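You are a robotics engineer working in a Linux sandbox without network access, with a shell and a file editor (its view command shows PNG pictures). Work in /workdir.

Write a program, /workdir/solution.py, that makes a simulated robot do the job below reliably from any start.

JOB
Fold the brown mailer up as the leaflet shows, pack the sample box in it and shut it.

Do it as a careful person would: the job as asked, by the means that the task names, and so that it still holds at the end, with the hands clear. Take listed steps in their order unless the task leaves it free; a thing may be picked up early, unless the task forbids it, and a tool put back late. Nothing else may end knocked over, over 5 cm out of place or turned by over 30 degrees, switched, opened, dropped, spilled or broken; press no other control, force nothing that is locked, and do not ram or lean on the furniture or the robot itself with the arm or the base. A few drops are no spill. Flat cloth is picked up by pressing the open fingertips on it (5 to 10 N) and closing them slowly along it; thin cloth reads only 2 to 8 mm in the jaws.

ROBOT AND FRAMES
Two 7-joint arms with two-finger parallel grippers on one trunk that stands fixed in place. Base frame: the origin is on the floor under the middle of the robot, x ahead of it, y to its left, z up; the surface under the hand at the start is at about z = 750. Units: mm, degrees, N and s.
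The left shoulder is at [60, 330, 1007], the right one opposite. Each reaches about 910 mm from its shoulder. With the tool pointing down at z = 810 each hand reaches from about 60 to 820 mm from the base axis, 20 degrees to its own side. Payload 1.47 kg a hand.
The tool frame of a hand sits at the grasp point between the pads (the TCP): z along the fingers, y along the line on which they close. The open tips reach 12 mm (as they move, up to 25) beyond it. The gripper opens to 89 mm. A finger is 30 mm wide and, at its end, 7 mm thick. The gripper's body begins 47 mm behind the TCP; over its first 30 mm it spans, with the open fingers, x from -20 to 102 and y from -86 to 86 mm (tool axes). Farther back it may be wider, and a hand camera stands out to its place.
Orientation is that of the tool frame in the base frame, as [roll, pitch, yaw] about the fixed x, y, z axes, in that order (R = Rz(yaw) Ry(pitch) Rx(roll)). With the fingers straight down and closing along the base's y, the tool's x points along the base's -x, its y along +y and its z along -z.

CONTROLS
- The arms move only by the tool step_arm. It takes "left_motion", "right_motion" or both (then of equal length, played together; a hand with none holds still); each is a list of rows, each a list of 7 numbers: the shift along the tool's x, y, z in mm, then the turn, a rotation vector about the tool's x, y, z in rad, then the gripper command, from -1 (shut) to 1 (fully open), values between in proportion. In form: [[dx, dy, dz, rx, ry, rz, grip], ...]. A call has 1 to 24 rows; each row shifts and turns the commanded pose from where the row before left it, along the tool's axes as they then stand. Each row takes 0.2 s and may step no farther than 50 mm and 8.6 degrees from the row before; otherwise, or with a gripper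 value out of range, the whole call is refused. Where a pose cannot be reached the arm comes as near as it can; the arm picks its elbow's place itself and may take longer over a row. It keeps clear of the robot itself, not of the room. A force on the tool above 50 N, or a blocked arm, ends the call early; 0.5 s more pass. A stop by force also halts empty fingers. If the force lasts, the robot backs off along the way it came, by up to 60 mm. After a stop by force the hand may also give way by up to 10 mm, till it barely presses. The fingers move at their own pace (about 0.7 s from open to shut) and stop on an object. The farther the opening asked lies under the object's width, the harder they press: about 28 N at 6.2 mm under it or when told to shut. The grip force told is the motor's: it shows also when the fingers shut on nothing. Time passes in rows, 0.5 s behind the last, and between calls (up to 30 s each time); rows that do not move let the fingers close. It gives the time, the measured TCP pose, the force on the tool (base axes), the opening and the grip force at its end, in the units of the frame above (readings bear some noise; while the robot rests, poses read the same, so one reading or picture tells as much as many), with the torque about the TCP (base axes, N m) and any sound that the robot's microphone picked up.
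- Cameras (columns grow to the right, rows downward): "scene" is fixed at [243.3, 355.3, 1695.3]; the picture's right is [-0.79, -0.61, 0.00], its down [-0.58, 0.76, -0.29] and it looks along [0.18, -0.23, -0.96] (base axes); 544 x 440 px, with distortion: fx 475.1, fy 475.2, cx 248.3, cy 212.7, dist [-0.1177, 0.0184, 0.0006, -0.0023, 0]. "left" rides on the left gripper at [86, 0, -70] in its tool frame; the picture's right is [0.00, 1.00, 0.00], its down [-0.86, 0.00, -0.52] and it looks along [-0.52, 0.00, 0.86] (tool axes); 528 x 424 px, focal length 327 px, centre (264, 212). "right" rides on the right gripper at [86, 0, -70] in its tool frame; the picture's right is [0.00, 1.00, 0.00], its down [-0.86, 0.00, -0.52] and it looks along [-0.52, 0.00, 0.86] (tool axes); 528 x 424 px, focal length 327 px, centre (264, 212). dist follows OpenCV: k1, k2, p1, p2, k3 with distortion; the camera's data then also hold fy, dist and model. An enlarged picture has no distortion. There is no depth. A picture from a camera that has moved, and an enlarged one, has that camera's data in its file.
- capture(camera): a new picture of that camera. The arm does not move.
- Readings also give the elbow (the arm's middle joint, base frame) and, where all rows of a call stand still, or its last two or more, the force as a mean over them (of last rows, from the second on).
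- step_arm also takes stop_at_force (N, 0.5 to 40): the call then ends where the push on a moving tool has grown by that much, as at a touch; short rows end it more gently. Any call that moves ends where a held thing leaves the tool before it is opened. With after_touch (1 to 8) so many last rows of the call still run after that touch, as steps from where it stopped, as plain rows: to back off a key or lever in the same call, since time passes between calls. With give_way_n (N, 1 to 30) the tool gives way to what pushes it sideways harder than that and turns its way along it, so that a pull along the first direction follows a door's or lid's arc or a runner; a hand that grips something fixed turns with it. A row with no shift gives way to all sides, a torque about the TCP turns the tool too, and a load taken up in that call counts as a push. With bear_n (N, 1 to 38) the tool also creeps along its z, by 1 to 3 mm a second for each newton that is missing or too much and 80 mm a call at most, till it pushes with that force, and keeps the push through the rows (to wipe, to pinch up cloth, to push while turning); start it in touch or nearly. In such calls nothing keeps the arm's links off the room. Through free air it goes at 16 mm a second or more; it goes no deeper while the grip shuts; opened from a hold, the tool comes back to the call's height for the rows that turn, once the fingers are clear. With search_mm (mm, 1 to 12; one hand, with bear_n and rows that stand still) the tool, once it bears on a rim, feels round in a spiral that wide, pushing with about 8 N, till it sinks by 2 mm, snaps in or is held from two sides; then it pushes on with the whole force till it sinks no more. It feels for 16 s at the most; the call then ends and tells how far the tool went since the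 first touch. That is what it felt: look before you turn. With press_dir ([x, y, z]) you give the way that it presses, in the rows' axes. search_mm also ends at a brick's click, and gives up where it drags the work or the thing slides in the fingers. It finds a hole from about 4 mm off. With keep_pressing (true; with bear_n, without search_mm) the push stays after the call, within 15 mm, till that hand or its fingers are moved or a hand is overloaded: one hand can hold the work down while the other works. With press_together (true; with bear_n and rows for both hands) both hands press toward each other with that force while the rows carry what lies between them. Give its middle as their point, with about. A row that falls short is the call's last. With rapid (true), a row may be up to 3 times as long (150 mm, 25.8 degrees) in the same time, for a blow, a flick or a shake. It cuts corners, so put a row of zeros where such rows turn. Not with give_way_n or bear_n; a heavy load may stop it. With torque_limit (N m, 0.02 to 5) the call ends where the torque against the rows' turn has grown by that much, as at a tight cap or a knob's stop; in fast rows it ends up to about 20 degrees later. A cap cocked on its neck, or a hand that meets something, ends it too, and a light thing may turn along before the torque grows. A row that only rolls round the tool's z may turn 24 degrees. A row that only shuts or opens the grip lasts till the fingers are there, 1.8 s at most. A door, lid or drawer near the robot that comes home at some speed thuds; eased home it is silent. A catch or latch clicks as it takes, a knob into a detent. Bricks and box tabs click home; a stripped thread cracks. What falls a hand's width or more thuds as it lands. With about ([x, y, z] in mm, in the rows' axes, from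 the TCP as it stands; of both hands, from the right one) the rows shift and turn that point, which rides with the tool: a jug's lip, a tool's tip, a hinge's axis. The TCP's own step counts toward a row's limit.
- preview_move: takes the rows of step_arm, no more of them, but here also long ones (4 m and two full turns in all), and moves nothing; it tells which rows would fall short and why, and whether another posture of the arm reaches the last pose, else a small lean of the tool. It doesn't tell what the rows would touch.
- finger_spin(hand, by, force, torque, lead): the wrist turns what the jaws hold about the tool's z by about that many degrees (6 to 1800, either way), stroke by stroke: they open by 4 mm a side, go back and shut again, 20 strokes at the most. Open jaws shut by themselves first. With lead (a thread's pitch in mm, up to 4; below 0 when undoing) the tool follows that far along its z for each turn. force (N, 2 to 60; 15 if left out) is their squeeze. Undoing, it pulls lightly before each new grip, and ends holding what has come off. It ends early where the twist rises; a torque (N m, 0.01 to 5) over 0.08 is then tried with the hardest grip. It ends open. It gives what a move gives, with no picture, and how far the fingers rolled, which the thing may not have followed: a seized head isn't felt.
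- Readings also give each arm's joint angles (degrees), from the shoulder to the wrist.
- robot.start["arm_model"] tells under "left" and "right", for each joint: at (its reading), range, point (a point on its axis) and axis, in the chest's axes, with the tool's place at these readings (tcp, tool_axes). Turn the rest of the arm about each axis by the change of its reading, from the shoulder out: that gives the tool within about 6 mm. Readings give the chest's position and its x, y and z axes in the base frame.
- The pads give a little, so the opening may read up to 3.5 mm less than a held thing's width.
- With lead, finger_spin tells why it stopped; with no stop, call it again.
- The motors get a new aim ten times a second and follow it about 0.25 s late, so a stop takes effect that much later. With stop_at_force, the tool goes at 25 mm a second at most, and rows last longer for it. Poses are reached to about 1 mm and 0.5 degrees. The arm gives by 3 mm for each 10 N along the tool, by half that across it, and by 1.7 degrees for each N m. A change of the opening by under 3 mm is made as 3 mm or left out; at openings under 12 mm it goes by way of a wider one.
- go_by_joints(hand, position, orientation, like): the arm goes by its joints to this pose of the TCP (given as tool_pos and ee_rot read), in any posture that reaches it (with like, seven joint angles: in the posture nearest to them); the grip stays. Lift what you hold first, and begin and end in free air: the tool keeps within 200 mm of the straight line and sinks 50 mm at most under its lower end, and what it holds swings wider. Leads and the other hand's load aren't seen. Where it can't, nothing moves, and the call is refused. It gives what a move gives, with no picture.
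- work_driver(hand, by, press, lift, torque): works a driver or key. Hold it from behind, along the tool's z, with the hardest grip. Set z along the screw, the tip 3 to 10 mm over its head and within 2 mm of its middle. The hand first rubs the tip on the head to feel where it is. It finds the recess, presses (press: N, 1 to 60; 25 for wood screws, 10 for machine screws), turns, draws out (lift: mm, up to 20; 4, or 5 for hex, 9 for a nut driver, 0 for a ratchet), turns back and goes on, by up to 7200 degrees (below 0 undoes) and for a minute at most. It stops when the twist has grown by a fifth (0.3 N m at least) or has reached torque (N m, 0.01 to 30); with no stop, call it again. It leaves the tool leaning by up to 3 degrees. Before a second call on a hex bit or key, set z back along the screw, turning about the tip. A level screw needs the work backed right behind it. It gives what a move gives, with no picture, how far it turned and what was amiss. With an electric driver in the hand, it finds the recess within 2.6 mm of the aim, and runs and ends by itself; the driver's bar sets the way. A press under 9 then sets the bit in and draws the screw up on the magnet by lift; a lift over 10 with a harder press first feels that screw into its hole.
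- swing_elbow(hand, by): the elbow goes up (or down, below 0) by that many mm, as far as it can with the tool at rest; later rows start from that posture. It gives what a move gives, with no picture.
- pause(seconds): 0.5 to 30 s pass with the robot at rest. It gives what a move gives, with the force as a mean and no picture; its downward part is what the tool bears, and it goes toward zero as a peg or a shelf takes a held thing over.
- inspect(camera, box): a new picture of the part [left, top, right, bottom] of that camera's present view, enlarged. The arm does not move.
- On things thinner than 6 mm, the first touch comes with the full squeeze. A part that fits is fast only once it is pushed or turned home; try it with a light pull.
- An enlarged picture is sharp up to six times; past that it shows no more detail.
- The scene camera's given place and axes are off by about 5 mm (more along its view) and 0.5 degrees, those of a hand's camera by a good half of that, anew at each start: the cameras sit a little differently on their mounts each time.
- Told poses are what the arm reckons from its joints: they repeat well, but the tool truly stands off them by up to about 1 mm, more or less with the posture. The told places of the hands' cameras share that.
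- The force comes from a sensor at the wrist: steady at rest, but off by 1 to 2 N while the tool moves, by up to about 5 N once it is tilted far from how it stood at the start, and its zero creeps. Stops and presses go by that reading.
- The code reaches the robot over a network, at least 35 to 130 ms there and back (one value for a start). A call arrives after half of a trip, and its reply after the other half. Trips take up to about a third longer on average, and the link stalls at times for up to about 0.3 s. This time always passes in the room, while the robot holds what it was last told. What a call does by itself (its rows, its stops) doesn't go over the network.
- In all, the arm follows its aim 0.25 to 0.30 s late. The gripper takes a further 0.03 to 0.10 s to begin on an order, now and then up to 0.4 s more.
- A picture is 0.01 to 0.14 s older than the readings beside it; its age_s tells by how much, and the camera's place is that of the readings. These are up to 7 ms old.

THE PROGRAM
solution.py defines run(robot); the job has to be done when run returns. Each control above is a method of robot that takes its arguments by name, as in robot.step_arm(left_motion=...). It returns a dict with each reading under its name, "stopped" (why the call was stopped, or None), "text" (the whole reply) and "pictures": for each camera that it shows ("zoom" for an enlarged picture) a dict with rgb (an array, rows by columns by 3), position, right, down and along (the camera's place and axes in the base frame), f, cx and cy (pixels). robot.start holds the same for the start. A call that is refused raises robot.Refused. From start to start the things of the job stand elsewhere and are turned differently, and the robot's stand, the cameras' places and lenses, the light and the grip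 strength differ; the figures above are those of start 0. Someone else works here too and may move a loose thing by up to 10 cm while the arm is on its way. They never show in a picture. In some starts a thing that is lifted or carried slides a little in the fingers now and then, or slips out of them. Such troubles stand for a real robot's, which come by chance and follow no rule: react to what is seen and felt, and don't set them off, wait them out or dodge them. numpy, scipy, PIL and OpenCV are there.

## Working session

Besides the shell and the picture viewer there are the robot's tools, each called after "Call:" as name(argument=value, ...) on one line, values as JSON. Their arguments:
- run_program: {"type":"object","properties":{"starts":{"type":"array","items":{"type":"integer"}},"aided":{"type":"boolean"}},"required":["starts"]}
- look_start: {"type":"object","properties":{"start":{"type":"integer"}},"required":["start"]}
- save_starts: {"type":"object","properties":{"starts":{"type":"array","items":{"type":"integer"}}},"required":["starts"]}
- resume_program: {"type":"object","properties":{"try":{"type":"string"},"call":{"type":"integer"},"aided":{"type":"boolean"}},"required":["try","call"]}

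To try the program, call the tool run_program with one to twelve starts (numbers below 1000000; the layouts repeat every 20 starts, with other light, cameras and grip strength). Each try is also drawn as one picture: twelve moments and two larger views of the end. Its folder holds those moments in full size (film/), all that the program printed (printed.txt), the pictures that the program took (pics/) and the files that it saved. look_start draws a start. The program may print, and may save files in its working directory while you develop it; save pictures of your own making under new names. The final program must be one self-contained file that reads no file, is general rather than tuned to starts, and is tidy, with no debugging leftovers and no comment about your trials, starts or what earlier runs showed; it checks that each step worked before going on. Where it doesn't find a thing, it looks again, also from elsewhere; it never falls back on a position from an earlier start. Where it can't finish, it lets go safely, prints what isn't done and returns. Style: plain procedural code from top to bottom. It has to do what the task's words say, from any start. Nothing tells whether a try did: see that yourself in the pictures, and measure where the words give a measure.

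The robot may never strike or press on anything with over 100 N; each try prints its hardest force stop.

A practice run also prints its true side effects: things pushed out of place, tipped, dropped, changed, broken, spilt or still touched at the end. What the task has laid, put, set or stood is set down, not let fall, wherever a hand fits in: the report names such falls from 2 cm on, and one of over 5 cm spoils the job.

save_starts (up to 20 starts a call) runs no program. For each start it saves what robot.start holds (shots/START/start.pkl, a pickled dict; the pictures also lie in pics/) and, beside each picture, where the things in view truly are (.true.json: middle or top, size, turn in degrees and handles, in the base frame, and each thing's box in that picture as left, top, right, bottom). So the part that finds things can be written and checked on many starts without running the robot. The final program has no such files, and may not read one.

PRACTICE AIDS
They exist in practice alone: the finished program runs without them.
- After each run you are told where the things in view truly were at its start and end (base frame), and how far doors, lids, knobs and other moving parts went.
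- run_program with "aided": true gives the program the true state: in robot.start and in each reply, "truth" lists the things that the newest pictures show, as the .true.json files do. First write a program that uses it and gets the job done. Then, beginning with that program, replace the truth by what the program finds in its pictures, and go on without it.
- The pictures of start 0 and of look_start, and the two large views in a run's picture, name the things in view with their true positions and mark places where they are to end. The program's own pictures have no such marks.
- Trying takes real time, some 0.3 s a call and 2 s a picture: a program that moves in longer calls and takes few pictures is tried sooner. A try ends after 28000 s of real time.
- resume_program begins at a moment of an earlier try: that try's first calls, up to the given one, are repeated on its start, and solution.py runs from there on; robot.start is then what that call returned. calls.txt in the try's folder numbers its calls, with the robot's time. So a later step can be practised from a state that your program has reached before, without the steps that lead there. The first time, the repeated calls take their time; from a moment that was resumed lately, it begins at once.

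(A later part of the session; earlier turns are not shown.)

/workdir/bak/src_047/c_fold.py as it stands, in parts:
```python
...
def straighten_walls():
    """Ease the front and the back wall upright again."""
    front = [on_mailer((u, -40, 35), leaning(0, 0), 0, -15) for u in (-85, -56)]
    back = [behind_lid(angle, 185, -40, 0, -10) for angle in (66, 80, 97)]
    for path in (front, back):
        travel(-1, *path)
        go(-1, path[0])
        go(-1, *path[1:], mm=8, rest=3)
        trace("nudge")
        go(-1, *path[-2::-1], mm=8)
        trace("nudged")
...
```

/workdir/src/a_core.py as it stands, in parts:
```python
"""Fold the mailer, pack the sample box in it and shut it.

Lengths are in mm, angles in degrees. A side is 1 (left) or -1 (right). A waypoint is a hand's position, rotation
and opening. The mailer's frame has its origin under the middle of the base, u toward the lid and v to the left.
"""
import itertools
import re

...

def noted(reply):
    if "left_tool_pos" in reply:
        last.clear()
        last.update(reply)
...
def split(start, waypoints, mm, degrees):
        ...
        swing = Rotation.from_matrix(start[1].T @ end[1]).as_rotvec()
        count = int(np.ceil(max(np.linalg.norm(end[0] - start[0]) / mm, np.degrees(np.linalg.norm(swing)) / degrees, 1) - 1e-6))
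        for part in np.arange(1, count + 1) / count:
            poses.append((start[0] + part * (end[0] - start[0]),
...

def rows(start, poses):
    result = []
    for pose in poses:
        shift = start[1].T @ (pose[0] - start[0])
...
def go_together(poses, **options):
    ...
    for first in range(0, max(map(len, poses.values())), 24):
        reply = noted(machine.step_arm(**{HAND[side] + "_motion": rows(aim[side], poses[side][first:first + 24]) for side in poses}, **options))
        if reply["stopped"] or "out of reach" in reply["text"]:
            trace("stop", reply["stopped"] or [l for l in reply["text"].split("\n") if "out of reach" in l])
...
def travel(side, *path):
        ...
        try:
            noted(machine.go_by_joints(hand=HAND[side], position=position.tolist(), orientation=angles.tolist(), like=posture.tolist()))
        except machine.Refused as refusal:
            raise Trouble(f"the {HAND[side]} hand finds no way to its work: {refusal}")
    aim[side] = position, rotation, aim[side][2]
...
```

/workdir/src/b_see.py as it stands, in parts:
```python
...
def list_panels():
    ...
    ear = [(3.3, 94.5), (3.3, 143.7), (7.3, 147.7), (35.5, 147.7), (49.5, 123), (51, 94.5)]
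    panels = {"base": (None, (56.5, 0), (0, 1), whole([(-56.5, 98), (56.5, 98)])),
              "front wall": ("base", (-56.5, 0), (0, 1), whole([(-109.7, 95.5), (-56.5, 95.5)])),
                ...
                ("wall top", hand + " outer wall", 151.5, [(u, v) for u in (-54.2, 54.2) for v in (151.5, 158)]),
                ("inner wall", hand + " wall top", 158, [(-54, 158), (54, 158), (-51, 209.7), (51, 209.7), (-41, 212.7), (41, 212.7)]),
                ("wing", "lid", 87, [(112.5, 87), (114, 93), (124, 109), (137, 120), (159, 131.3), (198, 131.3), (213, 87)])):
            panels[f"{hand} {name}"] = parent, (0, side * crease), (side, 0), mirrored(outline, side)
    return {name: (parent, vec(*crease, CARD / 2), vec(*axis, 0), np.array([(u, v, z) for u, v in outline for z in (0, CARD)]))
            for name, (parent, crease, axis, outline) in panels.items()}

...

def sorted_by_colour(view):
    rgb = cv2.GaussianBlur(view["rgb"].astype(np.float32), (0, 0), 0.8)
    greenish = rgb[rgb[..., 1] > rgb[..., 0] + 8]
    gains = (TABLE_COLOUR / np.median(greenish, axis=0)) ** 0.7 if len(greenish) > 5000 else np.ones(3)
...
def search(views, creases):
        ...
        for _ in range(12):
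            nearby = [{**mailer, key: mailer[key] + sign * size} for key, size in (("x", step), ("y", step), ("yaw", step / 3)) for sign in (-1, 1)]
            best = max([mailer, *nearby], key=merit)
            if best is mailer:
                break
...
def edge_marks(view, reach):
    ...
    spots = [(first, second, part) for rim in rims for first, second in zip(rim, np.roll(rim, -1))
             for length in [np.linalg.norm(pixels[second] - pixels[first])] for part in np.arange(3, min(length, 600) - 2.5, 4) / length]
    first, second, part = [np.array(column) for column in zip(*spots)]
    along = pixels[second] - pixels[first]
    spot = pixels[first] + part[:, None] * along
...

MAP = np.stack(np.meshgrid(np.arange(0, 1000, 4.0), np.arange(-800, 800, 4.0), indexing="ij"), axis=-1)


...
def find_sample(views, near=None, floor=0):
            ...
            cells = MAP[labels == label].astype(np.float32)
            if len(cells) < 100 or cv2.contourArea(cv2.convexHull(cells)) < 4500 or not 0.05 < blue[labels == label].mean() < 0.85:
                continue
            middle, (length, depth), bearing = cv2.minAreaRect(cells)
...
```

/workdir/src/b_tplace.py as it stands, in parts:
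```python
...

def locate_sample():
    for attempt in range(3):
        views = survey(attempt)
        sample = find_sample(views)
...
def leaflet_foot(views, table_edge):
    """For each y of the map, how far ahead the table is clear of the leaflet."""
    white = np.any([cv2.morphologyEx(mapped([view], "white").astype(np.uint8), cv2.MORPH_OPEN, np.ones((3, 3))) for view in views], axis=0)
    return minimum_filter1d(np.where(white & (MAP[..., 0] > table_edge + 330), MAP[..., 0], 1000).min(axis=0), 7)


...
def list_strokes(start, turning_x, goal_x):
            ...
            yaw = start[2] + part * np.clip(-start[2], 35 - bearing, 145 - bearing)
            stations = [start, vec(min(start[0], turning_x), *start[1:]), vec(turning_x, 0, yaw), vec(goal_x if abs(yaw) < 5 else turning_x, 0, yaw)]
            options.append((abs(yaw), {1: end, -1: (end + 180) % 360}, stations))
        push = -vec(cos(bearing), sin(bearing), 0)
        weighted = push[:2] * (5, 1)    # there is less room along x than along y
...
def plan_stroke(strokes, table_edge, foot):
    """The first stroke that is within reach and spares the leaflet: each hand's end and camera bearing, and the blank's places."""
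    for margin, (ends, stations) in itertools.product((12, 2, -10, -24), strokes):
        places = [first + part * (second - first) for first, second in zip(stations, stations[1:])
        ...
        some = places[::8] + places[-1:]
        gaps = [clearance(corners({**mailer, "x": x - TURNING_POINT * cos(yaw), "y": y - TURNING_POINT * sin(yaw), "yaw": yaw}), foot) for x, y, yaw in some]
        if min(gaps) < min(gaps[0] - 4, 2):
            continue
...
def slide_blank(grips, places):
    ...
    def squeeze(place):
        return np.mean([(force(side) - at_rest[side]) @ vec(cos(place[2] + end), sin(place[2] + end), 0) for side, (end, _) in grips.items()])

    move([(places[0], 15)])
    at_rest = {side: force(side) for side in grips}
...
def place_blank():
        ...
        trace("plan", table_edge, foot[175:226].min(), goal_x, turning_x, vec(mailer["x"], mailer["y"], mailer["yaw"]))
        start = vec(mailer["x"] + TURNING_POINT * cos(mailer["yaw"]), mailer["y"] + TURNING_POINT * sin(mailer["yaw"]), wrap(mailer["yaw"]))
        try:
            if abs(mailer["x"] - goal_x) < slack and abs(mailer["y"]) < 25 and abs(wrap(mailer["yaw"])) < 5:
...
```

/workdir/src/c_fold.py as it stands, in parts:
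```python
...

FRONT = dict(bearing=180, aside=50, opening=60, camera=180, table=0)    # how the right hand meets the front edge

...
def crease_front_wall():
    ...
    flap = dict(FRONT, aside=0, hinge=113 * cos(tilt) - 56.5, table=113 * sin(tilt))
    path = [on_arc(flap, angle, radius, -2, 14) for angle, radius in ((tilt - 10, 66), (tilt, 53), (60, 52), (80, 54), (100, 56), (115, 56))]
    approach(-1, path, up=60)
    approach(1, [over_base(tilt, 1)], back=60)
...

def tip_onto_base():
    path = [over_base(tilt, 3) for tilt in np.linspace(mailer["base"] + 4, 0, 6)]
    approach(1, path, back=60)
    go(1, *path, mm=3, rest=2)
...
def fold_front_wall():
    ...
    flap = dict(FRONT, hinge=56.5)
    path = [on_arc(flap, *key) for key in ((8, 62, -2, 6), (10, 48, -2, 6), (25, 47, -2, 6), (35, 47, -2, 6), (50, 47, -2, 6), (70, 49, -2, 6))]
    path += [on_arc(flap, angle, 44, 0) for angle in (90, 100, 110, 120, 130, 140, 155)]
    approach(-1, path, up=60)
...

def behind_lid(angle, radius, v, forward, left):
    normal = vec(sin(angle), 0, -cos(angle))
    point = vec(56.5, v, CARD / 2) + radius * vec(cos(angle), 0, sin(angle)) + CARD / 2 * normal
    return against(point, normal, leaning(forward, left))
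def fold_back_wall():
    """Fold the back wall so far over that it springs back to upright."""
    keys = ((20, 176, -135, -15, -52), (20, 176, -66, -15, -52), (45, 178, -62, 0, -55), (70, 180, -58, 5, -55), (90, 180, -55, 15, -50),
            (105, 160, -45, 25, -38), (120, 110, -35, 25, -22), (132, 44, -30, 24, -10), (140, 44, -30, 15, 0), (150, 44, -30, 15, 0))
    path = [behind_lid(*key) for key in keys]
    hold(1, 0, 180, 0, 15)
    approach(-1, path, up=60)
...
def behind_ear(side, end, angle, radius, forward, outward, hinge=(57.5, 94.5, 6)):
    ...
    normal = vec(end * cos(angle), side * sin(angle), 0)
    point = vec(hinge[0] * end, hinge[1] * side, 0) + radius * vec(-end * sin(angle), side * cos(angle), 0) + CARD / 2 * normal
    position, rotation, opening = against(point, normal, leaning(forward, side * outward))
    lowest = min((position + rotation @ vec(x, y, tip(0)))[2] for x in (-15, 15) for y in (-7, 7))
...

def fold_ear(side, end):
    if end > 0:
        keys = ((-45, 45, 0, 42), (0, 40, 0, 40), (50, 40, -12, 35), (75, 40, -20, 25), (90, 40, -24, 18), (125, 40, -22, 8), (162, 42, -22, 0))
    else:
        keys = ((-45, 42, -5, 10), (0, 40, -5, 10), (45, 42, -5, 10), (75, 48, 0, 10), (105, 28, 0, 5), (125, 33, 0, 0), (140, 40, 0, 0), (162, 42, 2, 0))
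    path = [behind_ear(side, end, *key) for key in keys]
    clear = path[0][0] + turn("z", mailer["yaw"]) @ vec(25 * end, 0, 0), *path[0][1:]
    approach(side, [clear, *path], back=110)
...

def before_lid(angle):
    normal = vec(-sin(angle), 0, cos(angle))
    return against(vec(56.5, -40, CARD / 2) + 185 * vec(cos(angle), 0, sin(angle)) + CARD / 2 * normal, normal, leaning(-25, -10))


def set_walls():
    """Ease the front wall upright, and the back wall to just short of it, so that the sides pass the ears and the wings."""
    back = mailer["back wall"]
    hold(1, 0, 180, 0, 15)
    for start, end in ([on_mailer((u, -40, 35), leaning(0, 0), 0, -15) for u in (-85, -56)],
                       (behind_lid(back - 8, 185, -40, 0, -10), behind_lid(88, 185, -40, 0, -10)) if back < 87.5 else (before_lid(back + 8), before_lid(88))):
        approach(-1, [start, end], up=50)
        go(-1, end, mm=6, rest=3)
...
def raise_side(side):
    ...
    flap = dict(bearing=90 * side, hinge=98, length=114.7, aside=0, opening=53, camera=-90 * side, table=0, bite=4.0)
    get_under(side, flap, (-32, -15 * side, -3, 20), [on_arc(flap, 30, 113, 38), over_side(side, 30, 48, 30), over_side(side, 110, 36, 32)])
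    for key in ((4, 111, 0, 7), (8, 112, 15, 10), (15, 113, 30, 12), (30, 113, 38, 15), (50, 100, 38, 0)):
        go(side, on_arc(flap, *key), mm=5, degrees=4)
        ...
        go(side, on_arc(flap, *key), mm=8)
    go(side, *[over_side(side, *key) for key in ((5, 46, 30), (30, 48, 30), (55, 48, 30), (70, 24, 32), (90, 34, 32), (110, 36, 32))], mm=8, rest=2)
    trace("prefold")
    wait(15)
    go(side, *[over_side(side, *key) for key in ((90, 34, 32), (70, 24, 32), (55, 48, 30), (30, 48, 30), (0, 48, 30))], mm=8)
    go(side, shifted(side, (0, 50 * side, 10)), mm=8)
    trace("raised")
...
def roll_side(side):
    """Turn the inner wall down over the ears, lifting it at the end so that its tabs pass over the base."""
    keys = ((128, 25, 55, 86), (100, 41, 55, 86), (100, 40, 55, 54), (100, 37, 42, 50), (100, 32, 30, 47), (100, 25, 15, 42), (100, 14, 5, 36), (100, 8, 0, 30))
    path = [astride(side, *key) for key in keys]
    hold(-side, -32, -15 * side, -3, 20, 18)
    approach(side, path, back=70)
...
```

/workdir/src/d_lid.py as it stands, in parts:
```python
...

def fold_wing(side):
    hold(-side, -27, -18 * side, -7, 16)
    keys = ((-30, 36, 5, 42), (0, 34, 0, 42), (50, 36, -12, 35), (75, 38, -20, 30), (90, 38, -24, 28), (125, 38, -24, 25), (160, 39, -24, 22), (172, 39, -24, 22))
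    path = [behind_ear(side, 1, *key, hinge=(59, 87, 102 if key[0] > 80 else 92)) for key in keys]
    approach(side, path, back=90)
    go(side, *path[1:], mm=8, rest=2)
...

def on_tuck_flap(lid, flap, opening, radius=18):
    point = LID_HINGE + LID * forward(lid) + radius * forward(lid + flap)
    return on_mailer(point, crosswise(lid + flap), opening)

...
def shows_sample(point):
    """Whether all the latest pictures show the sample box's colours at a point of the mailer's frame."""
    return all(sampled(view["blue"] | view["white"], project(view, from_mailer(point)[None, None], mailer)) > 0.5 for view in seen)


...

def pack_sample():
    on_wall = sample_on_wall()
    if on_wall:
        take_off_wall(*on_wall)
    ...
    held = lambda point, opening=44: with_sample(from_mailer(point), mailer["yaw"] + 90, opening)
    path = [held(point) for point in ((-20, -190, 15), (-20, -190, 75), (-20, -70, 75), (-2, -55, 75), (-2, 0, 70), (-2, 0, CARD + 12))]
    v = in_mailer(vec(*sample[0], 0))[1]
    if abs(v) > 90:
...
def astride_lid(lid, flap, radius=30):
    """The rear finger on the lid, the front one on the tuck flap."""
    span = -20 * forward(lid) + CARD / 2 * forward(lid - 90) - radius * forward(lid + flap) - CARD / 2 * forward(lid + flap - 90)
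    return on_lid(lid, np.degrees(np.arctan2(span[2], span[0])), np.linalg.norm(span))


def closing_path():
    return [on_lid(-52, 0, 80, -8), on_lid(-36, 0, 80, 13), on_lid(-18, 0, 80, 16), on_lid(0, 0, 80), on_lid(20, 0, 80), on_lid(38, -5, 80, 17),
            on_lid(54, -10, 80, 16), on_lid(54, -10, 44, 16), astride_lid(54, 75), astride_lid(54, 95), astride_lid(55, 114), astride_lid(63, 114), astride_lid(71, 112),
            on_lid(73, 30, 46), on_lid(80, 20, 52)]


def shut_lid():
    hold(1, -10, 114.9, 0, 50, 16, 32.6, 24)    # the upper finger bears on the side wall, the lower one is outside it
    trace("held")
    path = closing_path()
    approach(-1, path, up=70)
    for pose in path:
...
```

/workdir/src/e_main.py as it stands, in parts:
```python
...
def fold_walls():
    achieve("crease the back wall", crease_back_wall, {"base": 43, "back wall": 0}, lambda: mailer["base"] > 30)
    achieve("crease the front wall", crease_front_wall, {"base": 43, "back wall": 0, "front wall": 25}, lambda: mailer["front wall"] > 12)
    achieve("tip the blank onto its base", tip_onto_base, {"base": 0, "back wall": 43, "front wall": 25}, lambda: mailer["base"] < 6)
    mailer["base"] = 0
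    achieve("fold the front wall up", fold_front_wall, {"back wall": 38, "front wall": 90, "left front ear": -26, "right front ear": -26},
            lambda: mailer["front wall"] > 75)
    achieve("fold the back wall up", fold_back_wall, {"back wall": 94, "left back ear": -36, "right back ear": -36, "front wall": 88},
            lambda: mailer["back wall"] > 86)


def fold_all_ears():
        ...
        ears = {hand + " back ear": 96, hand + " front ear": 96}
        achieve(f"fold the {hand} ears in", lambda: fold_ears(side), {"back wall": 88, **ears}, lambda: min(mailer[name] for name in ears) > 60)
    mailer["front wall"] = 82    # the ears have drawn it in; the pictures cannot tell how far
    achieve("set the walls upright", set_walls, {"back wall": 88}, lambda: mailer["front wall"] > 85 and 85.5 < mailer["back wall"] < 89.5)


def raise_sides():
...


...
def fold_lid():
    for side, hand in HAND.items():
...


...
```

```bash
cd /workdir && cat > dev/tidy.py <<'EOF'
def edit(path, pairs):
    s = open(path).read()
    for a, b in pairs:
        assert s.count(a) == 1, (path, s.count(a), a)
        s = s.replace(a, b)
    open(path, 'w').write(s)

edit('src/a_core.py', [
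('''"""Fold the mailer, pack the sample box in it and shut it.

Lengths''', '''"""Fold the mailer, pack the sample box in it and shut it.

The sample box is set aside and the blank is slid in front of the robot. Then one hand holds the blank down while the
other folds, in the leaflet's order. Card springs back, so each crease is bent past its angle and held for a while.
After each step a model of the mailer is fitted to the hand cameras' pictures, and a step that failed is done again.

Lengths'''),
('''        count = int(np.ceil(max(np.linalg.norm(end[0] - start[0]) / mm, np.degrees(np.linalg.norm(swing)) / degrees, 1) - 1e-6))
''', '''        steps = max(np.linalg.norm(end[0] - start[0]) / mm, np.degrees(np.linalg.norm(swing)) / degrees, 1)
        count = int(np.ceil(steps - 1e-6))
'''),
('''        reply = noted(machine.step_arm(**{HAND[side] + "_motion": rows(aim[side], poses[side][first:first + 24]) for side in poses}, **options))
''', '''        motions = {HAND[side] + "_motion": rows(aim[side], poses[side][first:first + 24]) for side in poses}
        reply = noted(machine.step_arm(**motions, **options))
'''),
('''            noted(machine.go_by_joints(hand=HAND[side], position=position.tolist(), orientation=angles.tolist(), like=posture.tolist()))
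''', '''            noted(machine.go_by_joints(hand=HAND[side], position=position.tolist(), orientation=angles.tolist(),
                                       like=posture.tolist()))
'''),
('''def noted(reply):
''', '''def noted(reply):
    """Keep a reply's readings and sounds."""
'''),
('''def rows(start, poses):
''', '''def rows(start, poses):
    """The rows for step_arm that lead from one pose to the next."""
'''),
])

edit('src/b_see.py', [
('''                ("inner wall", hand + " wall top", 158, [(-54, 158), (54, 158), (-51, 209.7), (51, 209.7), (-41, 212.7), (41, 212.7)]),
                ("wing", "lid", 87, [(112.5, 87), (114, 93), (124, 109), (137, 120), (159, 131.3), (198, 131.3), (213, 87)])):
''', '''                ("inner wall", hand + " wall top", 158, inner_wall),
                ("wing", "lid", 87, wing)):
'''),
('''    panels = {"base": (None''', '''    inner_wall = [(-54, 158), (54, 158), (-51, 209.7), (51, 209.7), (-41, 212.7), (41, 212.7)]
    wing = [(112.5, 87), (114, 93), (124, 109), (137, 120), (159, 131.3), (198, 131.3), (213, 87)]
    panels = {"base": (None'''),
('''    return {name: (parent, vec(*crease, CARD / 2), vec(*axis, 0), np.array([(u, v, z) for u, v in outline for z in (0, CARD)]))
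''', '''    return {name: (parent, vec(*crease, CARD / 2), vec(*axis, 0), vec(*[(u, v, z) for u, v in outline for z in (0, CARD)]))
'''),
('''            nearby = [{**mailer, key: mailer[key] + sign * size} for key, size in (("x", step), ("y", step), ("yaw", step / 3)) for sign in (-1, 1)]
''', '''            nearby = [{**mailer, key: mailer[key] + sign * size}
                      for key, size in (("x", step), ("y", step), ("yaw", step / 3)) for sign in (-1, 1)]
'''),
('''             for length in [np.linalg.norm(pixels[second] - pixels[first])] for part in np.arange(3, min(length, 600) - 2.5, 4) / length]
''', '''             for length in [np.linalg.norm(pixels[second] - pixels[first])]
             for part in np.arange(3, min(length, 600) - 2.5, 4) / length]
'''),
('''            if len(cells) < 100 or cv2.contourArea(cv2.convexHull(cells)) < 4500 or not 0.05 < blue[labels == label].mean() < 0.85:
''', '''            blue_share = blue[labels == label].mean()
            if len(cells) < 100 or cv2.contourArea(cv2.convexHull(cells)) < 4500 or not 0.05 < blue_share < 0.85:
'''),
('''def sorted_by_colour(view):
''', '''def sorted_by_colour(view):
    """Add masks for card, table, blue and white to a view. The table's green sets the white balance."""
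'''),
('''MAP = np.stack(np.meshgrid(np.arange(0, 1000, 4.0), np.arange(-800, 800, 4.0), indexing="ij"), axis=-1)
''', '''MAP = np.stack(np.meshgrid(np.arange(0, 1000, 4.0), np.arange(-800, 800, 4.0), indexing="ij"), axis=-1)    # x, y by cell
'''),
])

edit('src/b_tplace.py', [
('''    white = np.any([cv2.morphologyEx(mapped([view], "white").astype(np.uint8), cv2.MORPH_OPEN, np.ones((3, 3))) for view in views], axis=0)
''', '''    white = np.any([cv2.morphologyEx(mapped([view], "white").astype(np.uint8), cv2.MORPH_OPEN, np.ones((3, 3)))
                    for view in views], axis=0)
'''),
('''            stations = [start, vec(min(start[0], turning_x), *start[1:]), vec(turning_x, 0, yaw), vec(goal_x if abs(yaw) < 5 else turning_x, 0, yaw)]
''', '''            stations = [start, vec(min(start[0], turning_x), *start[1:]), vec(turning_x, 0, yaw),
                        vec(goal_x if abs(yaw) < 5 else turning_x, 0, yaw)]
'''),
('''    """The first stroke that is within reach and spares the leaflet: each hand's end and camera bearing, and the blank's places."""
''', '''    """The first stroke within reach that spares the leaflet: each hand's end and camera bearing, and the blank's places."""
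'''),
('''        gaps = [clearance(corners({**mailer, "x": x - TURNING_POINT * cos(yaw), "y": y - TURNING_POINT * sin(yaw), "yaw": yaw}), foot) for x, y, yaw in some]
''', '''        states = [{**mailer, "x": x - TURNING_POINT * cos(yaw), "y": y - TURNING_POINT * sin(yaw), "yaw": yaw}
                  for x, y, yaw in some]
        gaps = [clearance(corners(state), foot) for state in states]
'''),
('''        return np.mean([(force(side) - at_rest[side]) @ vec(cos(place[2] + end), sin(place[2] + end), 0) for side, (end, _) in grips.items()])
''', '''        return np.mean([(force(side) - at_rest[side]) @ vec(cos(place[2] + end), sin(place[2] + end), 0)
                        for side, (end, _) in grips.items()])
'''),
('''        start = vec(mailer["x"] + TURNING_POINT * cos(mailer["yaw"]), mailer["y"] + TURNING_POINT * sin(mailer["yaw"]), wrap(mailer["yaw"]))
''', '''        start = vec(*from_mailer((TURNING_POINT, 0, 0))[:2], wrap(mailer["yaw"]))
'''),
('''def locate_sample():
''', '''def locate_sample():
    """The sample box's place and the pictures that show it."""
'''),
])

edit('src/c_fold.py', [
('''    path = [on_arc(flap, angle, radius, -2, 14) for angle, radius in ((tilt - 10, 66), (tilt, 53), (60, 52), (80, 54), (100, 56), (115, 56))]
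''', '''    keys = ((tilt - 10, 66), (tilt, 53), (60, 52), (80, 54), (100, 56), (115, 56))
    path = [on_arc(flap, angle, radius, -2, 14) for angle, radius in keys]
'''),
('''    path = [on_arc(flap, *key) for key in ((8, 62, -2, 6), (10, 48, -2, 6), (25, 47, -2, 6), (35, 47, -2, 6), (50, 47, -2, 6), (70, 49, -2, 6))]
''', '''    keys = ((8, 62), (10, 48), (25, 47), (35, 47), (50, 47), (70, 49))
    path = [on_arc(flap, angle, radius, -2, 6) for angle, radius in keys]
'''),
('''def tip_onto_base():
''', '''def tip_onto_base():
    """Press the base down onto the table, which lifts the lid."""
'''),
('''def behind_lid(angle, radius, v, forward, left):
''', '''def behind_lid(angle, radius, v, forward, left):
    """Shut fingers on the outer face of the back wall and the lid, when these stand at this angle."""
'''),
('''    keys = ((20, 176, -135, -15, -52), (20, 176, -66, -15, -52), (45, 178, -62, 0, -55), (70, 180, -58, 5, -55), (90, 180, -55, 15, -50),
            (105, 160, -45, 25, -38), (120, 110, -35, 25, -22), (132, 44, -30, 24, -10), (140, 44, -30, 15, 0), (150, 44, -30, 15, 0))
''', '''    keys = ((20, 176, -135, -15, -52), (20, 176, -66, -15, -52), (45, 178, -62, 0, -55), (70, 180, -58, 5, -55),
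            (90, 180, -55, 15, -50), (105, 160, -45, 25, -38), (120, 110, -35, 25, -22), (132, 44, -30, 24, -10),
            (140, 44, -30, 15, 0), (150, 44, -30, 15, 0))
'''),
('''    point = vec(hinge[0] * end, hinge[1] * side, 0) + radius * vec(-end * sin(angle), side * cos(angle), 0) + CARD / 2 * normal
''', '''    along = vec(-end * sin(angle), side * cos(angle), 0)
    point = vec(hinge[0] * end, hinge[1] * side, 0) + radius * along + CARD / 2 * normal
'''),
('''def fold_ear(side, end):
''', '''def fold_ear(side, end):
    """Fold an ear so far in that it springs back to a right angle."""
'''),
('''        keys = ((-45, 45, 0, 42), (0, 40, 0, 40), (50, 40, -12, 35), (75, 40, -20, 25), (90, 40, -24, 18), (125, 40, -22, 8), (162, 42, -22, 0))
''', '''        keys = ((-45, 45, 0, 42), (0, 40, 0, 40), (50, 40, -12, 35), (75, 40, -20, 25),
                (90, 40, -24, 18), (125, 40, -22, 8), (162, 42, -22, 0))
'''),
('''        keys = ((-45, 42, -5, 10), (0, 40, -5, 10), (45, 42, -5, 10), (75, 48, 0, 10), (105, 28, 0, 5), (125, 33, 0, 0), (140, 40, 0, 0), (162, 42, 2, 0))
''', '''        keys = ((-45, 42, -5, 10), (0, 40, -5, 10), (45, 42, -5, 10), (75, 48, 0, 10),
                (105, 28, 0, 5), (125, 33, 0, 0), (140, 40, 0, 0), (162, 42, 2, 0))
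'''),
('''def before_lid(angle):
''', '''def before_lid(angle):
    """Shut fingers on the lid's inner face, when the back wall stands at this angle."""
'''),
('''    return against(vec(56.5, -40, CARD / 2) + 185 * vec(cos(angle), 0, sin(angle)) + CARD / 2 * normal, normal, leaning(-25, -10))
''', '''    point = vec(56.5, -40, CARD / 2) + 185 * vec(cos(angle), 0, sin(angle)) + CARD / 2 * normal
    return against(point, normal, leaning(-25, -10))
'''),
('''    back = mailer["back wall"]
    hold(1, 0, 180, 0, 15)
    for start, end in ([on_mailer((u, -40, 35), leaning(0, 0), 0, -15) for u in (-85, -56)],
                       (behind_lid(back - 8, 185, -40, 0, -10), behind_lid(88, 185, -40, 0, -10)) if back < 87.5 else (before_lid(back + 8), before_lid(88))):
''', '''    front = [on_mailer((u, -40, 35), leaning(0, 0), 0, -15) for u in (-85, -56)]
    if mailer["back wall"] < 87.5:
        back = [behind_lid(angle, 185, -40, 0, -10) for angle in (mailer["back wall"] - 8, 88)]
    else:
        back = [before_lid(angle) for angle in (mailer["back wall"] + 8, 88)]
    hold(1, 0, 180, 0, 15)
    for start, end in (front, back):
'''),
('''    get_under(side, flap, (-32, -15 * side, -3, 20), [on_arc(flap, 30, 113, 38), over_side(side, 30, 48, 30), over_side(side, 110, 36, 32)])
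''', '''    keys = ((5, 46, 30), (30, 48, 30), (55, 48, 30), (70, 24, 32), (90, 34, 32), (110, 36, 32))
    bend = [over_side(side, *key) for key in keys]
    get_under(side, flap, (-32, -15 * side, -3, 20), [on_arc(flap, 30, 113, 38), bend[1], bend[-1]])
'''),
('''    go(side, *[over_side(side, *key) for key in ((5, 46, 30), (30, 48, 30), (55, 48, 30), (70, 24, 32), (90, 34, 32), (110, 36, 32))], mm=8, rest=2)
''', '''    go(side, *bend, mm=8, rest=2)
'''),
('''    go(side, *[over_side(side, *key) for key in ((90, 34, 32), (70, 24, 32), (55, 48, 30), (30, 48, 30), (0, 48, 30))], mm=8)
''', '''    go(side, *bend[-2:0:-1], over_side(side, 0, 48, 30), mm=8)
'''),
('''    keys = ((128, 25, 55, 86), (100, 41, 55, 86), (100, 40, 55, 54), (100, 37, 42, 50), (100, 32, 30, 47), (100, 25, 15, 42), (100, 14, 5, 36), (100, 8, 0, 30))
''', '''    keys = ((128, 25, 55, 86), (100, 41, 55, 86), (100, 40, 55, 54), (100, 37, 42, 50),
            (100, 32, 30, 47), (100, 25, 15, 42), (100, 14, 5, 36), (100, 8, 0, 30))
'''),
('''FRONT = dict(bearing=180''', '''# The keys of a stroke are its stations, each given as the arguments of the function that turns it into a waypoint.

FRONT = dict(bearing=180'''),
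])

edit('src/d_lid.py', [
('''def fold_wing(side):
''', '''def fold_wing(side):
    """Fold a wing of the upright lid so far in that it springs back to just inside the side wall."""
'''),
('''    keys = ((-30, 36, 5, 42), (0, 34, 0, 42), (50, 36, -12, 35), (75, 38, -20, 30), (90, 38, -24, 28), (125, 38, -24, 25), (160, 39, -24, 22), (172, 39, -24, 22))
''', '''    keys = ((-30, 36, 5, 42), (0, 34, 0, 42), (50, 36, -12, 35), (75, 38, -20, 30),
            (90, 38, -24, 28), (125, 38, -24, 25), (160, 39, -24, 22), (172, 39, -24, 22))
'''),
('''def on_tuck_flap(lid, flap, opening, radius=18):
''', '''def on_tuck_flap(lid, flap, opening, radius=18):
    """The fingers round the tuck flap, when it and the lid are folded by these angles."""
'''),
('''    return all(sampled(view["blue"] | view["white"], project(view, from_mailer(point)[None, None], mailer)) > 0.5 for view in seen)
''', '''    points = from_mailer(point)[None, None]
    return all(sampled(view["blue"] | view["white"], project(view, points, mailer)) > 0.5 for view in seen)
'''),
('''def pack_sample():
''', '''def pack_sample():
    """Lay the sample box in the middle of the mailer, carrying it as low as the side wall allows."""
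'''),
('''    path = [held(point) for point in ((-20, -190, 15), (-20, -190, 75), (-20, -70, 75), (-2, -55, 75), (-2, 0, 70), (-2, 0, CARD + 12))]
''', '''    points = ((-20, -190, 15), (-20, -190, 75), (-20, -70, 75), (-2, -55, 75), (-2, 0, 70), (-2, 0, CARD + 12))
    path = [held(point) for point in points]
'''),
('''    span = -20 * forward(lid) + CARD / 2 * forward(lid - 90) - radius * forward(lid + flap) - CARD / 2 * forward(lid + flap - 90)
''', '''    rear = -20 * forward(lid) + CARD / 2 * forward(lid - 90)
    front = radius * forward(lid + flap) + CARD / 2 * forward(lid + flap - 90)
    span = rear - front
'''),
('''def closing_path():
    return [on_lid(-52, 0, 80, -8), on_lid(-36, 0, 80, 13), on_lid(-18, 0, 80, 16), on_lid(0, 0, 80), on_lid(20, 0, 80), on_lid(38, -5, 80, 17),
            on_lid(54, -10, 80, 16), on_lid(54, -10, 44, 16), astride_lid(54, 75), astride_lid(54, 95), astride_lid(55, 114), astride_lid(63, 114), astride_lid(71, 112),
            on_lid(73, 30, 46), on_lid(80, 20, 52)]


def shut_lid():
''', '''def closing_path():
    """Bring the lid over, squeeze the tuck flap in behind the front wall, and go on with the lid alone."""
    over = ((-52, 0, 80, -8), (-36, 0, 80, 13), (-18, 0, 80, 16), (0, 0, 80), (20, 0, 80), (38, -5, 80, 17),
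            (54, -10, 80, 16), (54, -10, 44, 16))
    tuck = ((54, 75), (54, 95), (55, 114), (63, 114), (71, 112))
    return [on_lid(*key) for key in over] + [astride_lid(*key) for key in tuck] + [on_lid(73, 30, 46), on_lid(80, 20, 52)]


def shut_lid():
    """Close the lid and hold it down till its crease has set."""
'''),
])

edit('src/e_main.py', [
('''{"base": 43, "back wall": 0, "front wall": 25}, lambda''', '''{"base": 43, "back wall": 0, "front wall": 25},
            lambda'''),
('''{"base": 0, "back wall": 43, "front wall": 25}, lambda''', '''{"base": 0, "back wall": 43, "front wall": 25},
            lambda'''),
('''    achieve("fold the front wall up", fold_front_wall, {"back wall": 38, "front wall": 90, "left front ear": -26, "right front ear": -26},
            lambda: mailer["front wall"] > 75)
    achieve("fold the back wall up", fold_back_wall, {"back wall": 94, "left back ear": -36, "right back ear": -36, "front wall": 88},
            lambda: mailer["back wall"] > 86)
''', '''    front_up = {"back wall": 38, "front wall": 90, "left front ear": -26, "right front ear": -26}
    achieve("fold the front wall up", fold_front_wall, front_up, lambda: mailer["front wall"] > 75)
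    back_up = {"back wall": 94, "left back ear": -36, "right back ear": -36, "front wall": 88}
    achieve("fold the back wall up", fold_back_wall, back_up, lambda: mailer["back wall"] > 86)
'''),
('''{"back wall": 88, **ears}, lambda''', '''{"back wall": 88, **ears},
                lambda'''),
('''set_walls, {"back wall": 88}, lambda''', '''set_walls, {"back wall": 88},
            lambda'''),
('''{"back wall": 88, **raised}, lambda''', '''{"back wall": 88, **raised},
                lambda'''),
('''{hand + " wing": 100, "lid": 0}, lambda''', '''{hand + " wing": 100, "lid": 0},
                lambda'''),
('''{"lid": -36, "tuck flap": 62}, lambda''', '''{"lid": -36, "tuck flap": 62},
            lambda'''),
('''{"lid": 90, "tuck flap": 90}, lambda''', '''{"lid": 90, "tuck flap": 90},
            lambda'''),
])
EOF
python dev/tidy.py && dev/final && grep -nE '^.{126,}$' solution.py; python - <<'E'
import importlib.util, numpy as np
def load(p):
    sp=importlib.util.spec_from_file_location('m',p); m=importlib.util.module_from_spec(sp); sp.loader.exec_module(m); return m
a,b=load('/workdir/bak/final_091.py'),load('/workdir/solution.py')
assert all(np.array_equal(a.PANELS[k][3],b.PANELS[k][3]) for k in a.PANELS)
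# record what each folding step asks of the motion layer, in both versions
def flat(x):
    if isinstance(x,dict): return [v for k in sorted(x) for v in flat(x[k])]
    if isinstance(x,(list,tuple,np.ndarray)): return [v for e in x for v in flat(e)]
    return [float(x)]
def record(m,back):
    out=[]
    m.mailer.update(dict.fromkeys(m.PANELS,0.0),x=420,y=3,z=750,yaw=2); m.mailer.update({'base':43,'back wall':back})
    m.aim.update({s:(m.vec(400,0,900),np.eye(3),0) for s in (1,-1)})
    for n in ('go','approach','hold','let_go','wait','insist','touch_down','set_opening','reach_sample','carry_sample'):
        setattr(m,n,lambda *x,n=n,**k: out.append((n,flat([x,k]))))
    m.width=lambda s:30; m.fingertip=lambda *x:m.vec(300,0,751); m.sample_on_wall=lambda:None; m.locate_sample=lambda:((m.vec(400,-410),90),None)
    for f in (m.crease_back_wall,m.crease_front_wall,m.tip_onto_base,m.fold_front_wall,m.fold_back_wall,m.set_walls,m.fold_tuck_flap,m.pack_sample,m.shut_lid): f()
    for f in (m.fold_ears,m.raise_side,m.lock_side,m.fold_wing):
        for s in (1,-1): f(s)
    return out
for back in (84,92):
    A,B=record(a,back),record(b,back)
    print(len(A),len(B),all(x[0]==y[0] and np.allclose(x[1],y[1]) for x,y in zip(A,B)))
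E
```

```text
1346 solution.py
188 188 True
188 188 True
```

Call:
run_program(starts=[120,122,125,126,128,131,132,133,134,136,137,138], aided=false)

```text
start 120: the program ran to its end; ended at 1472 s after 668 calls; force stops 0; side effects: none; picture: runs/092_start120/film.png
truly, at the start (base frame, mm): brown mailer middle [398.0, 281.0, 751.0], turned -93.0 degrees; sample box middle [438.0, -57.0, 763.0], turned -109.0 degrees; brown mailer inside top [402.0, 281.0, 753.0], turned -93.0 degrees; brown mailer right inner wall middle [389.0, 97.0, 751.0], turned to 0.0 degrees (shut 90.0, open 0.0); brown mailer right wall top middle [390.0, 127.0, 751.0], turned to 0.0 degrees (shut 90.0, open 0.0); brown mailer left outer wall middle [405.0, 406.0, 751.0], turned to -0.0 degrees (shut 90.0, open 0.0); brown mailer left wall top middle [406.0, 436.0, 751.0], turned to 0.0 degrees (shut 90.0, open 0.0); brown mailer left front ear middle [323.0, 405.0, 751.0], turned to -0.0 degrees (shut 90.0, open 0.0); brown mailer right outer wall middle [392.0, 156.0, 751.0], turned to -0.0 degrees (shut 90.0, open 0.0); brown mailer left inner wall middle [408.0, 465.0, 751.0], turned to 0.0 degrees (shut 90.0, open 0.0); brown mailer left back ear middle [486.0, 396.0, 751.0], turned to 0.0 degrees (shut 90.0, open 0.0); brown mailer front wall middle [316.0, 286.0, 751.0], turned to 0.0 degrees (shut 90.0, open 0.0); brown mailer right back ear middle [474.0, 157.0, 751.0], turned to 0.0 degrees (shut 90.0, open 0.0); brown mailer right front ear middle [310.0, 166.0, 751.0], turned to -0.0 degrees (shut 90.0, open 0.0); brown mailer back wall middle [481.0, 277.0, 751.0], turned to -0.0 degrees (shut 90.0, open 0.0); brown mailer left lid wing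 middle [569.0, 379.0, 751.0], turned to 0.0 degrees (shut 90.0, open 0.0)
truly, at the end (base frame, mm): brown mailer left wall top middle [396.0, 94.0, 805.0], turned to 87.0 degrees (shut 90.0, open 0.0); brown mailer right wall top middle [399.0, -97.0, 805.0], turned to 88.0 degrees (shut 90.0, open 0.0); brown mailer left outer wall middle [396.0, 97.0, 778.0], turned to 89.5 degrees (shut 90.0, open 0.0); brown mailer left lid wing middle [397.0, 83.0, 783.0], turned to 97.0 degrees (shut 90.0, open 0.0); brown mailer right outer wall middle [399.0, -100.0, 778.0], turned to 89.5 degrees (shut 90.0, open 0.0); brown mailer left inner wall middle [396.0, 90.0, 779.0], turned to 92.2 degrees (shut 90.0, open 0.0); brown mailer right lid wing middle [399.0, -86.0, 783.0], turned to 97.1 degrees (shut 90.0, open 0.0); brown mailer right inner wall middle [399.0, -93.0, 779.0], turned to 91.2 degrees (shut 90.0, open 0.0); brown mailer lid middle [398.0, -1.0, 802.0], turned to 91.2 degrees (shut 90.0, open 0.0); brown mailer front wall middle [341.0, -2.0, 778.0], turned to 89.3 degrees (shut 90.0, open 0.0); brown mailer tuck flap middle [344.0, -2.0, 777.0], turned to 88.3 degrees (shut 90.0, open 0.0); brown mailer back wall middle [454.0, 0.0, 778.0], turned to 91.2 degrees (shut 90.0, open 0.0)
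truly, parts that move: brown mailer right inner wall turns from 90 (shut) to 0 (open) degrees: 0 at the start, 0 to 109.6 on the way, 91.2 at the end; brown mailer right wall top turns from 90 (shut) to 0 (open) degrees: 0 at the start, -0.8 to 98.8 on the way, 88 at the end; brown mailer left outer wall turns from 90 (shut) to 0 (open) degrees: -0 at the start, -0 to 90.5 on the way, 89.5 at the end; brown mailer left wall top turns from 90 (shut) to 0 (open) degrees: 0 at the start, -0.7 to 98.4 on the way, 87 at the end; brown mailer left front ear turns from 90 (shut) to 0 (open) degrees: -0 at the start, -67.9 to 162.5 on the way, 89.5 at the end; brown mailer right outer wall turns from 90 (shut) to 0 (open) degrees: -0 at the start, -0 to 90.7 on the way, 89.5 at the end; brown mailer left inner wall turns from 90 (shut) to 0 (open) degrees: 0 at the start, 0 to 109.6 on the way, 92.2 at the end; brown mailer left back ear turns from 90 (shut) to 0 (open) degrees: 0 at the start, -57.2 to 161 on the way, 89.5 at the end
The mailer is folded, packed and shut.

start 122: the program ran to its end; ended at 1493 s after 664 calls; force stops 0; side effects: none; picture: runs/092_start122/film.png
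truly, at the start (base frame, mm): brown mailer middle [349.0, 30.0, 751.0], turned -91.0 degrees; sample box middle [508.0, -224.0, 763.0], turned 160.0 degrees; brown mailer inside top [353.0, 30.0, 753.0], turned -91.0 degrees; brown mailer left back ear middle [432.0, 149.0, 751.0], turned to 0.0 degrees (shut 90.0, open 0.0); brown mailer left lid wing middle [516.0, 134.0, 751.0], turned to 0.0 degrees (shut 90.0, open 0.0); brown mailer left outer wall middle [350.0, 155.0, 751.0], turned to -0.0 degrees (shut 90.0, open 0.0); brown mailer left wall top middle [351.0, 185.0, 751.0], turned to 0.0 degrees (shut 90.0, open 0.0); brown mailer left inner wall middle [351.0, 214.0, 751.0], turned to 0.0 degrees (shut 90.0, open 0.0); brown mailer back wall middle [432.0, 29.0, 751.0], turned to -0.0 degrees (shut 90.0, open 0.0); brown mailer lid middle [514.0, 28.0, 751.0], turned to -0.0 degrees (shut 90.0, open 0.0); brown mailer left front ear middle [268.0, 150.0, 751.0], turned to -0.0 degrees (shut 90.0, open 0.0); brown mailer right inner wall middle [347.0, -155.0, 751.0], turned to 0.0 degrees (shut 90.0, open 0.0); brown mailer right back ear middle [430.0, -91.0, 751.0], turned to 0.0 degrees (shut 90.0, open 0.0); brown mailer right wall top middle [348.0, -125.0, 751.0], turned to 0.0 degrees (shut 90.0, open 0.0); brown mailer tuck flap middle [591.0, 27.0, 751.0], turned to -0.0 degrees (shut 90.0, open 0.0); brown mailer right outer wall middle [348.0, -95.0, 751.0], turned to -0.0 degrees (shut 90.0, open 0.0)
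truly, at the end (base frame, mm): brown mailer right wall top middle [394.0, -96.0, 805.0], turned to 87.1 degrees (shut 90.0, open 0.0); brown mailer left wall top middle [387.0, 94.0, 804.0], turned to 93.2 degrees (shut 90.0, open 0.0); brown mailer right outer wall middle [394.0, -99.0, 778.0], turned to 89.5 degrees (shut 90.0, open 0.0); brown mailer right lid wing middle [394.0, -85.0, 783.0], turned to 98.2 degrees (shut 90.0, open 0.0); brown mailer left outer wall middle [387.0, 98.0, 778.0], turned to 89.5 degrees (shut 90.0, open 0.0); brown mailer left lid wing middle [387.0, 85.0, 783.0], turned to 95.0 degrees (shut 90.0, open 0.0); brown mailer right inner wall middle [394.0, -92.0, 779.0], turned to 92.1 degrees (shut 90.0, open 0.0); brown mailer left inner wall middle [387.0, 91.0, 778.0], turned to 86.0 degrees (shut 90.0, open 0.0); brown mailer lid middle [391.0, -1.0, 802.0], turned to 91.3 degrees (shut 90.0, open 0.0); brown mailer front wall middle [334.0, -3.0, 778.0], turned to 89.3 degrees (shut 90.0, open 0.0); brown mailer tuck flap middle [337.0, -3.0, 777.0], turned to 88.2 degrees (shut 90.0, open 0.0); brown mailer back wall middle [447.0, 1.0, 778.0], turned to 91.1 degrees (shut 90.0, open 0.0)
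truly, parts that move: brown mailer left back ear turns from 90 (shut) to 0 (open) degrees: 0 at the start, -58.6 to 161 on the way, 89.5 at the end; brown mailer left lid wing turns from 90 (shut) to 0 (open) degrees: 0 at the start, 0 to 159.2 on the way, 95 at the end; brown mailer left outer wall turns from 90 (shut) to 0 (open) degrees: -0 at the start, -0 to 90.6 on the way, 89.5 at the end; brown mailer left wall top turns from 90 (shut) to 0 (open) degrees: 0 at the start, -0.8 to 98.3 on the way, 93.2 at the end; brown mailer left inner wall turns from 90 (shut) to 0 (open) degrees: 0 at the start, 0 to 109.7 on the way, 86 at the end; brown mailer back wall turns from 90 (shut) to 0 (open) degrees: -0 at the start, -0 to 156 on the way, 91.1 at the end; brown mailer lid turns from 90 (shut) to 0 (open) degrees: -0 at the start, -63.9 to 91.3 on the way, 91.3 at the end; brown mailer left front ear turns from 90 (shut) to 0 (open) degrees: -0 at the start, -60.7 to 163.3 on the way, 89.5 at the end
The mailer is folded, packed and shut.

start 125: the program ran to its end; ended at 1644 s after 762 calls; force stops 0; side effects: none; picture: runs/092_start125/film.png
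truly, at the start (base frame, mm): brown mailer middle [377.0, 111.0, 751.0], turned -19.0 degrees; sample box middle [356.0, -122.0, 763.0], turned -164.0 degrees; brown mailer inside top [378.0, 114.0, 753.0], turned -19.0 degrees; brown mailer right front ear middle [464.0, -5.0, 751.0], turned to -0.0 degrees (shut 90.0, open 0.0); brown mailer back wall middle [404.0, 189.0, 751.0], turned to -0.0 degrees (shut 90.0, open 0.0); brown mailer lid middle [430.0, 266.0, 751.0], turned to -0.0 degrees (shut 90.0, open 0.0); brown mailer front wall middle [350.0, 32.0, 751.0], turned to 0.0 degrees (shut 90.0, open 0.0); brown mailer left lid wing middle [330.0, 302.0, 751.0], turned to 0.0 degrees (shut 90.0, open 0.0); brown mailer left back ear middle [290.0, 226.0, 751.0], turned to 0.0 degrees (shut 90.0, open 0.0); brown mailer right wall top middle [524.0, 61.0, 751.0], turned to 0.0 degrees (shut 90.0, open 0.0); brown mailer right outer wall middle [495.0, 71.0, 751.0], turned to -0.0 degrees (shut 90.0, open 0.0); brown mailer tuck flap middle [455.0, 340.0, 751.0], turned to -0.0 degrees (shut 90.0, open 0.0); brown mailer right inner wall middle [551.0, 52.0, 751.0], turned to 0.0 degrees (shut 90.0, open 0.0); brown mailer right lid wing middle [531.0, 234.0, 751.0], turned to 0.0 degrees (shut 90.0, open 0.0); brown mailer right back ear middle [517.0, 150.0, 751.0], turned to 0.0 degrees (shut 90.0, open 0.0); brown mailer left outer wall middle [259.0, 151.0, 751.0], turned to -0.0 degrees (shut 90.0, open 0.0)
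truly, at the end (base frame, mm): brown mailer left wall top middle [375.0, 92.0, 804.0], turned to 90.6 degrees (shut 90.0, open 0.0); brown mailer right wall top middle [377.0, -98.0, 804.0], turned to 91.7 degrees (shut 90.0, open 0.0); brown mailer left outer wall middle [375.0, 96.0, 778.0], turned to 89.5 degrees (shut 90.0, open 0.0); brown mailer left lid wing middle [375.0, 82.0, 783.0], turned to 97.1 degrees (shut 90.0, open 0.0); brown mailer right outer wall middle [377.0, -101.0, 778.0], turned to 89.5 degrees (shut 90.0, open 0.0); brown mailer right lid wing middle [377.0, -88.0, 783.0], turned to 96.5 degrees (shut 90.0, open 0.0); brown mailer left inner wall middle [375.0, 89.0, 778.0], turned to 88.6 degrees (shut 90.0, open 0.0); brown mailer right inner wall middle [377.0, -94.0, 778.0], turned to 87.5 degrees (shut 90.0, open 0.0); brown mailer lid middle [377.0, -3.0, 802.0], turned to 91.3 degrees (shut 90.0, open 0.0); brown mailer front wall middle [319.0, -3.0, 778.0], turned to 89.3 degrees (shut 90.0, open 0.0); brown mailer tuck flap middle [322.0, -3.0, 777.0], turned to 88.2 degrees (shut 90.0, open 0.0); brown mailer back wall middle [432.0, -2.0, 778.0], turned to 91.1 degrees (shut 90.0, open 0.0)
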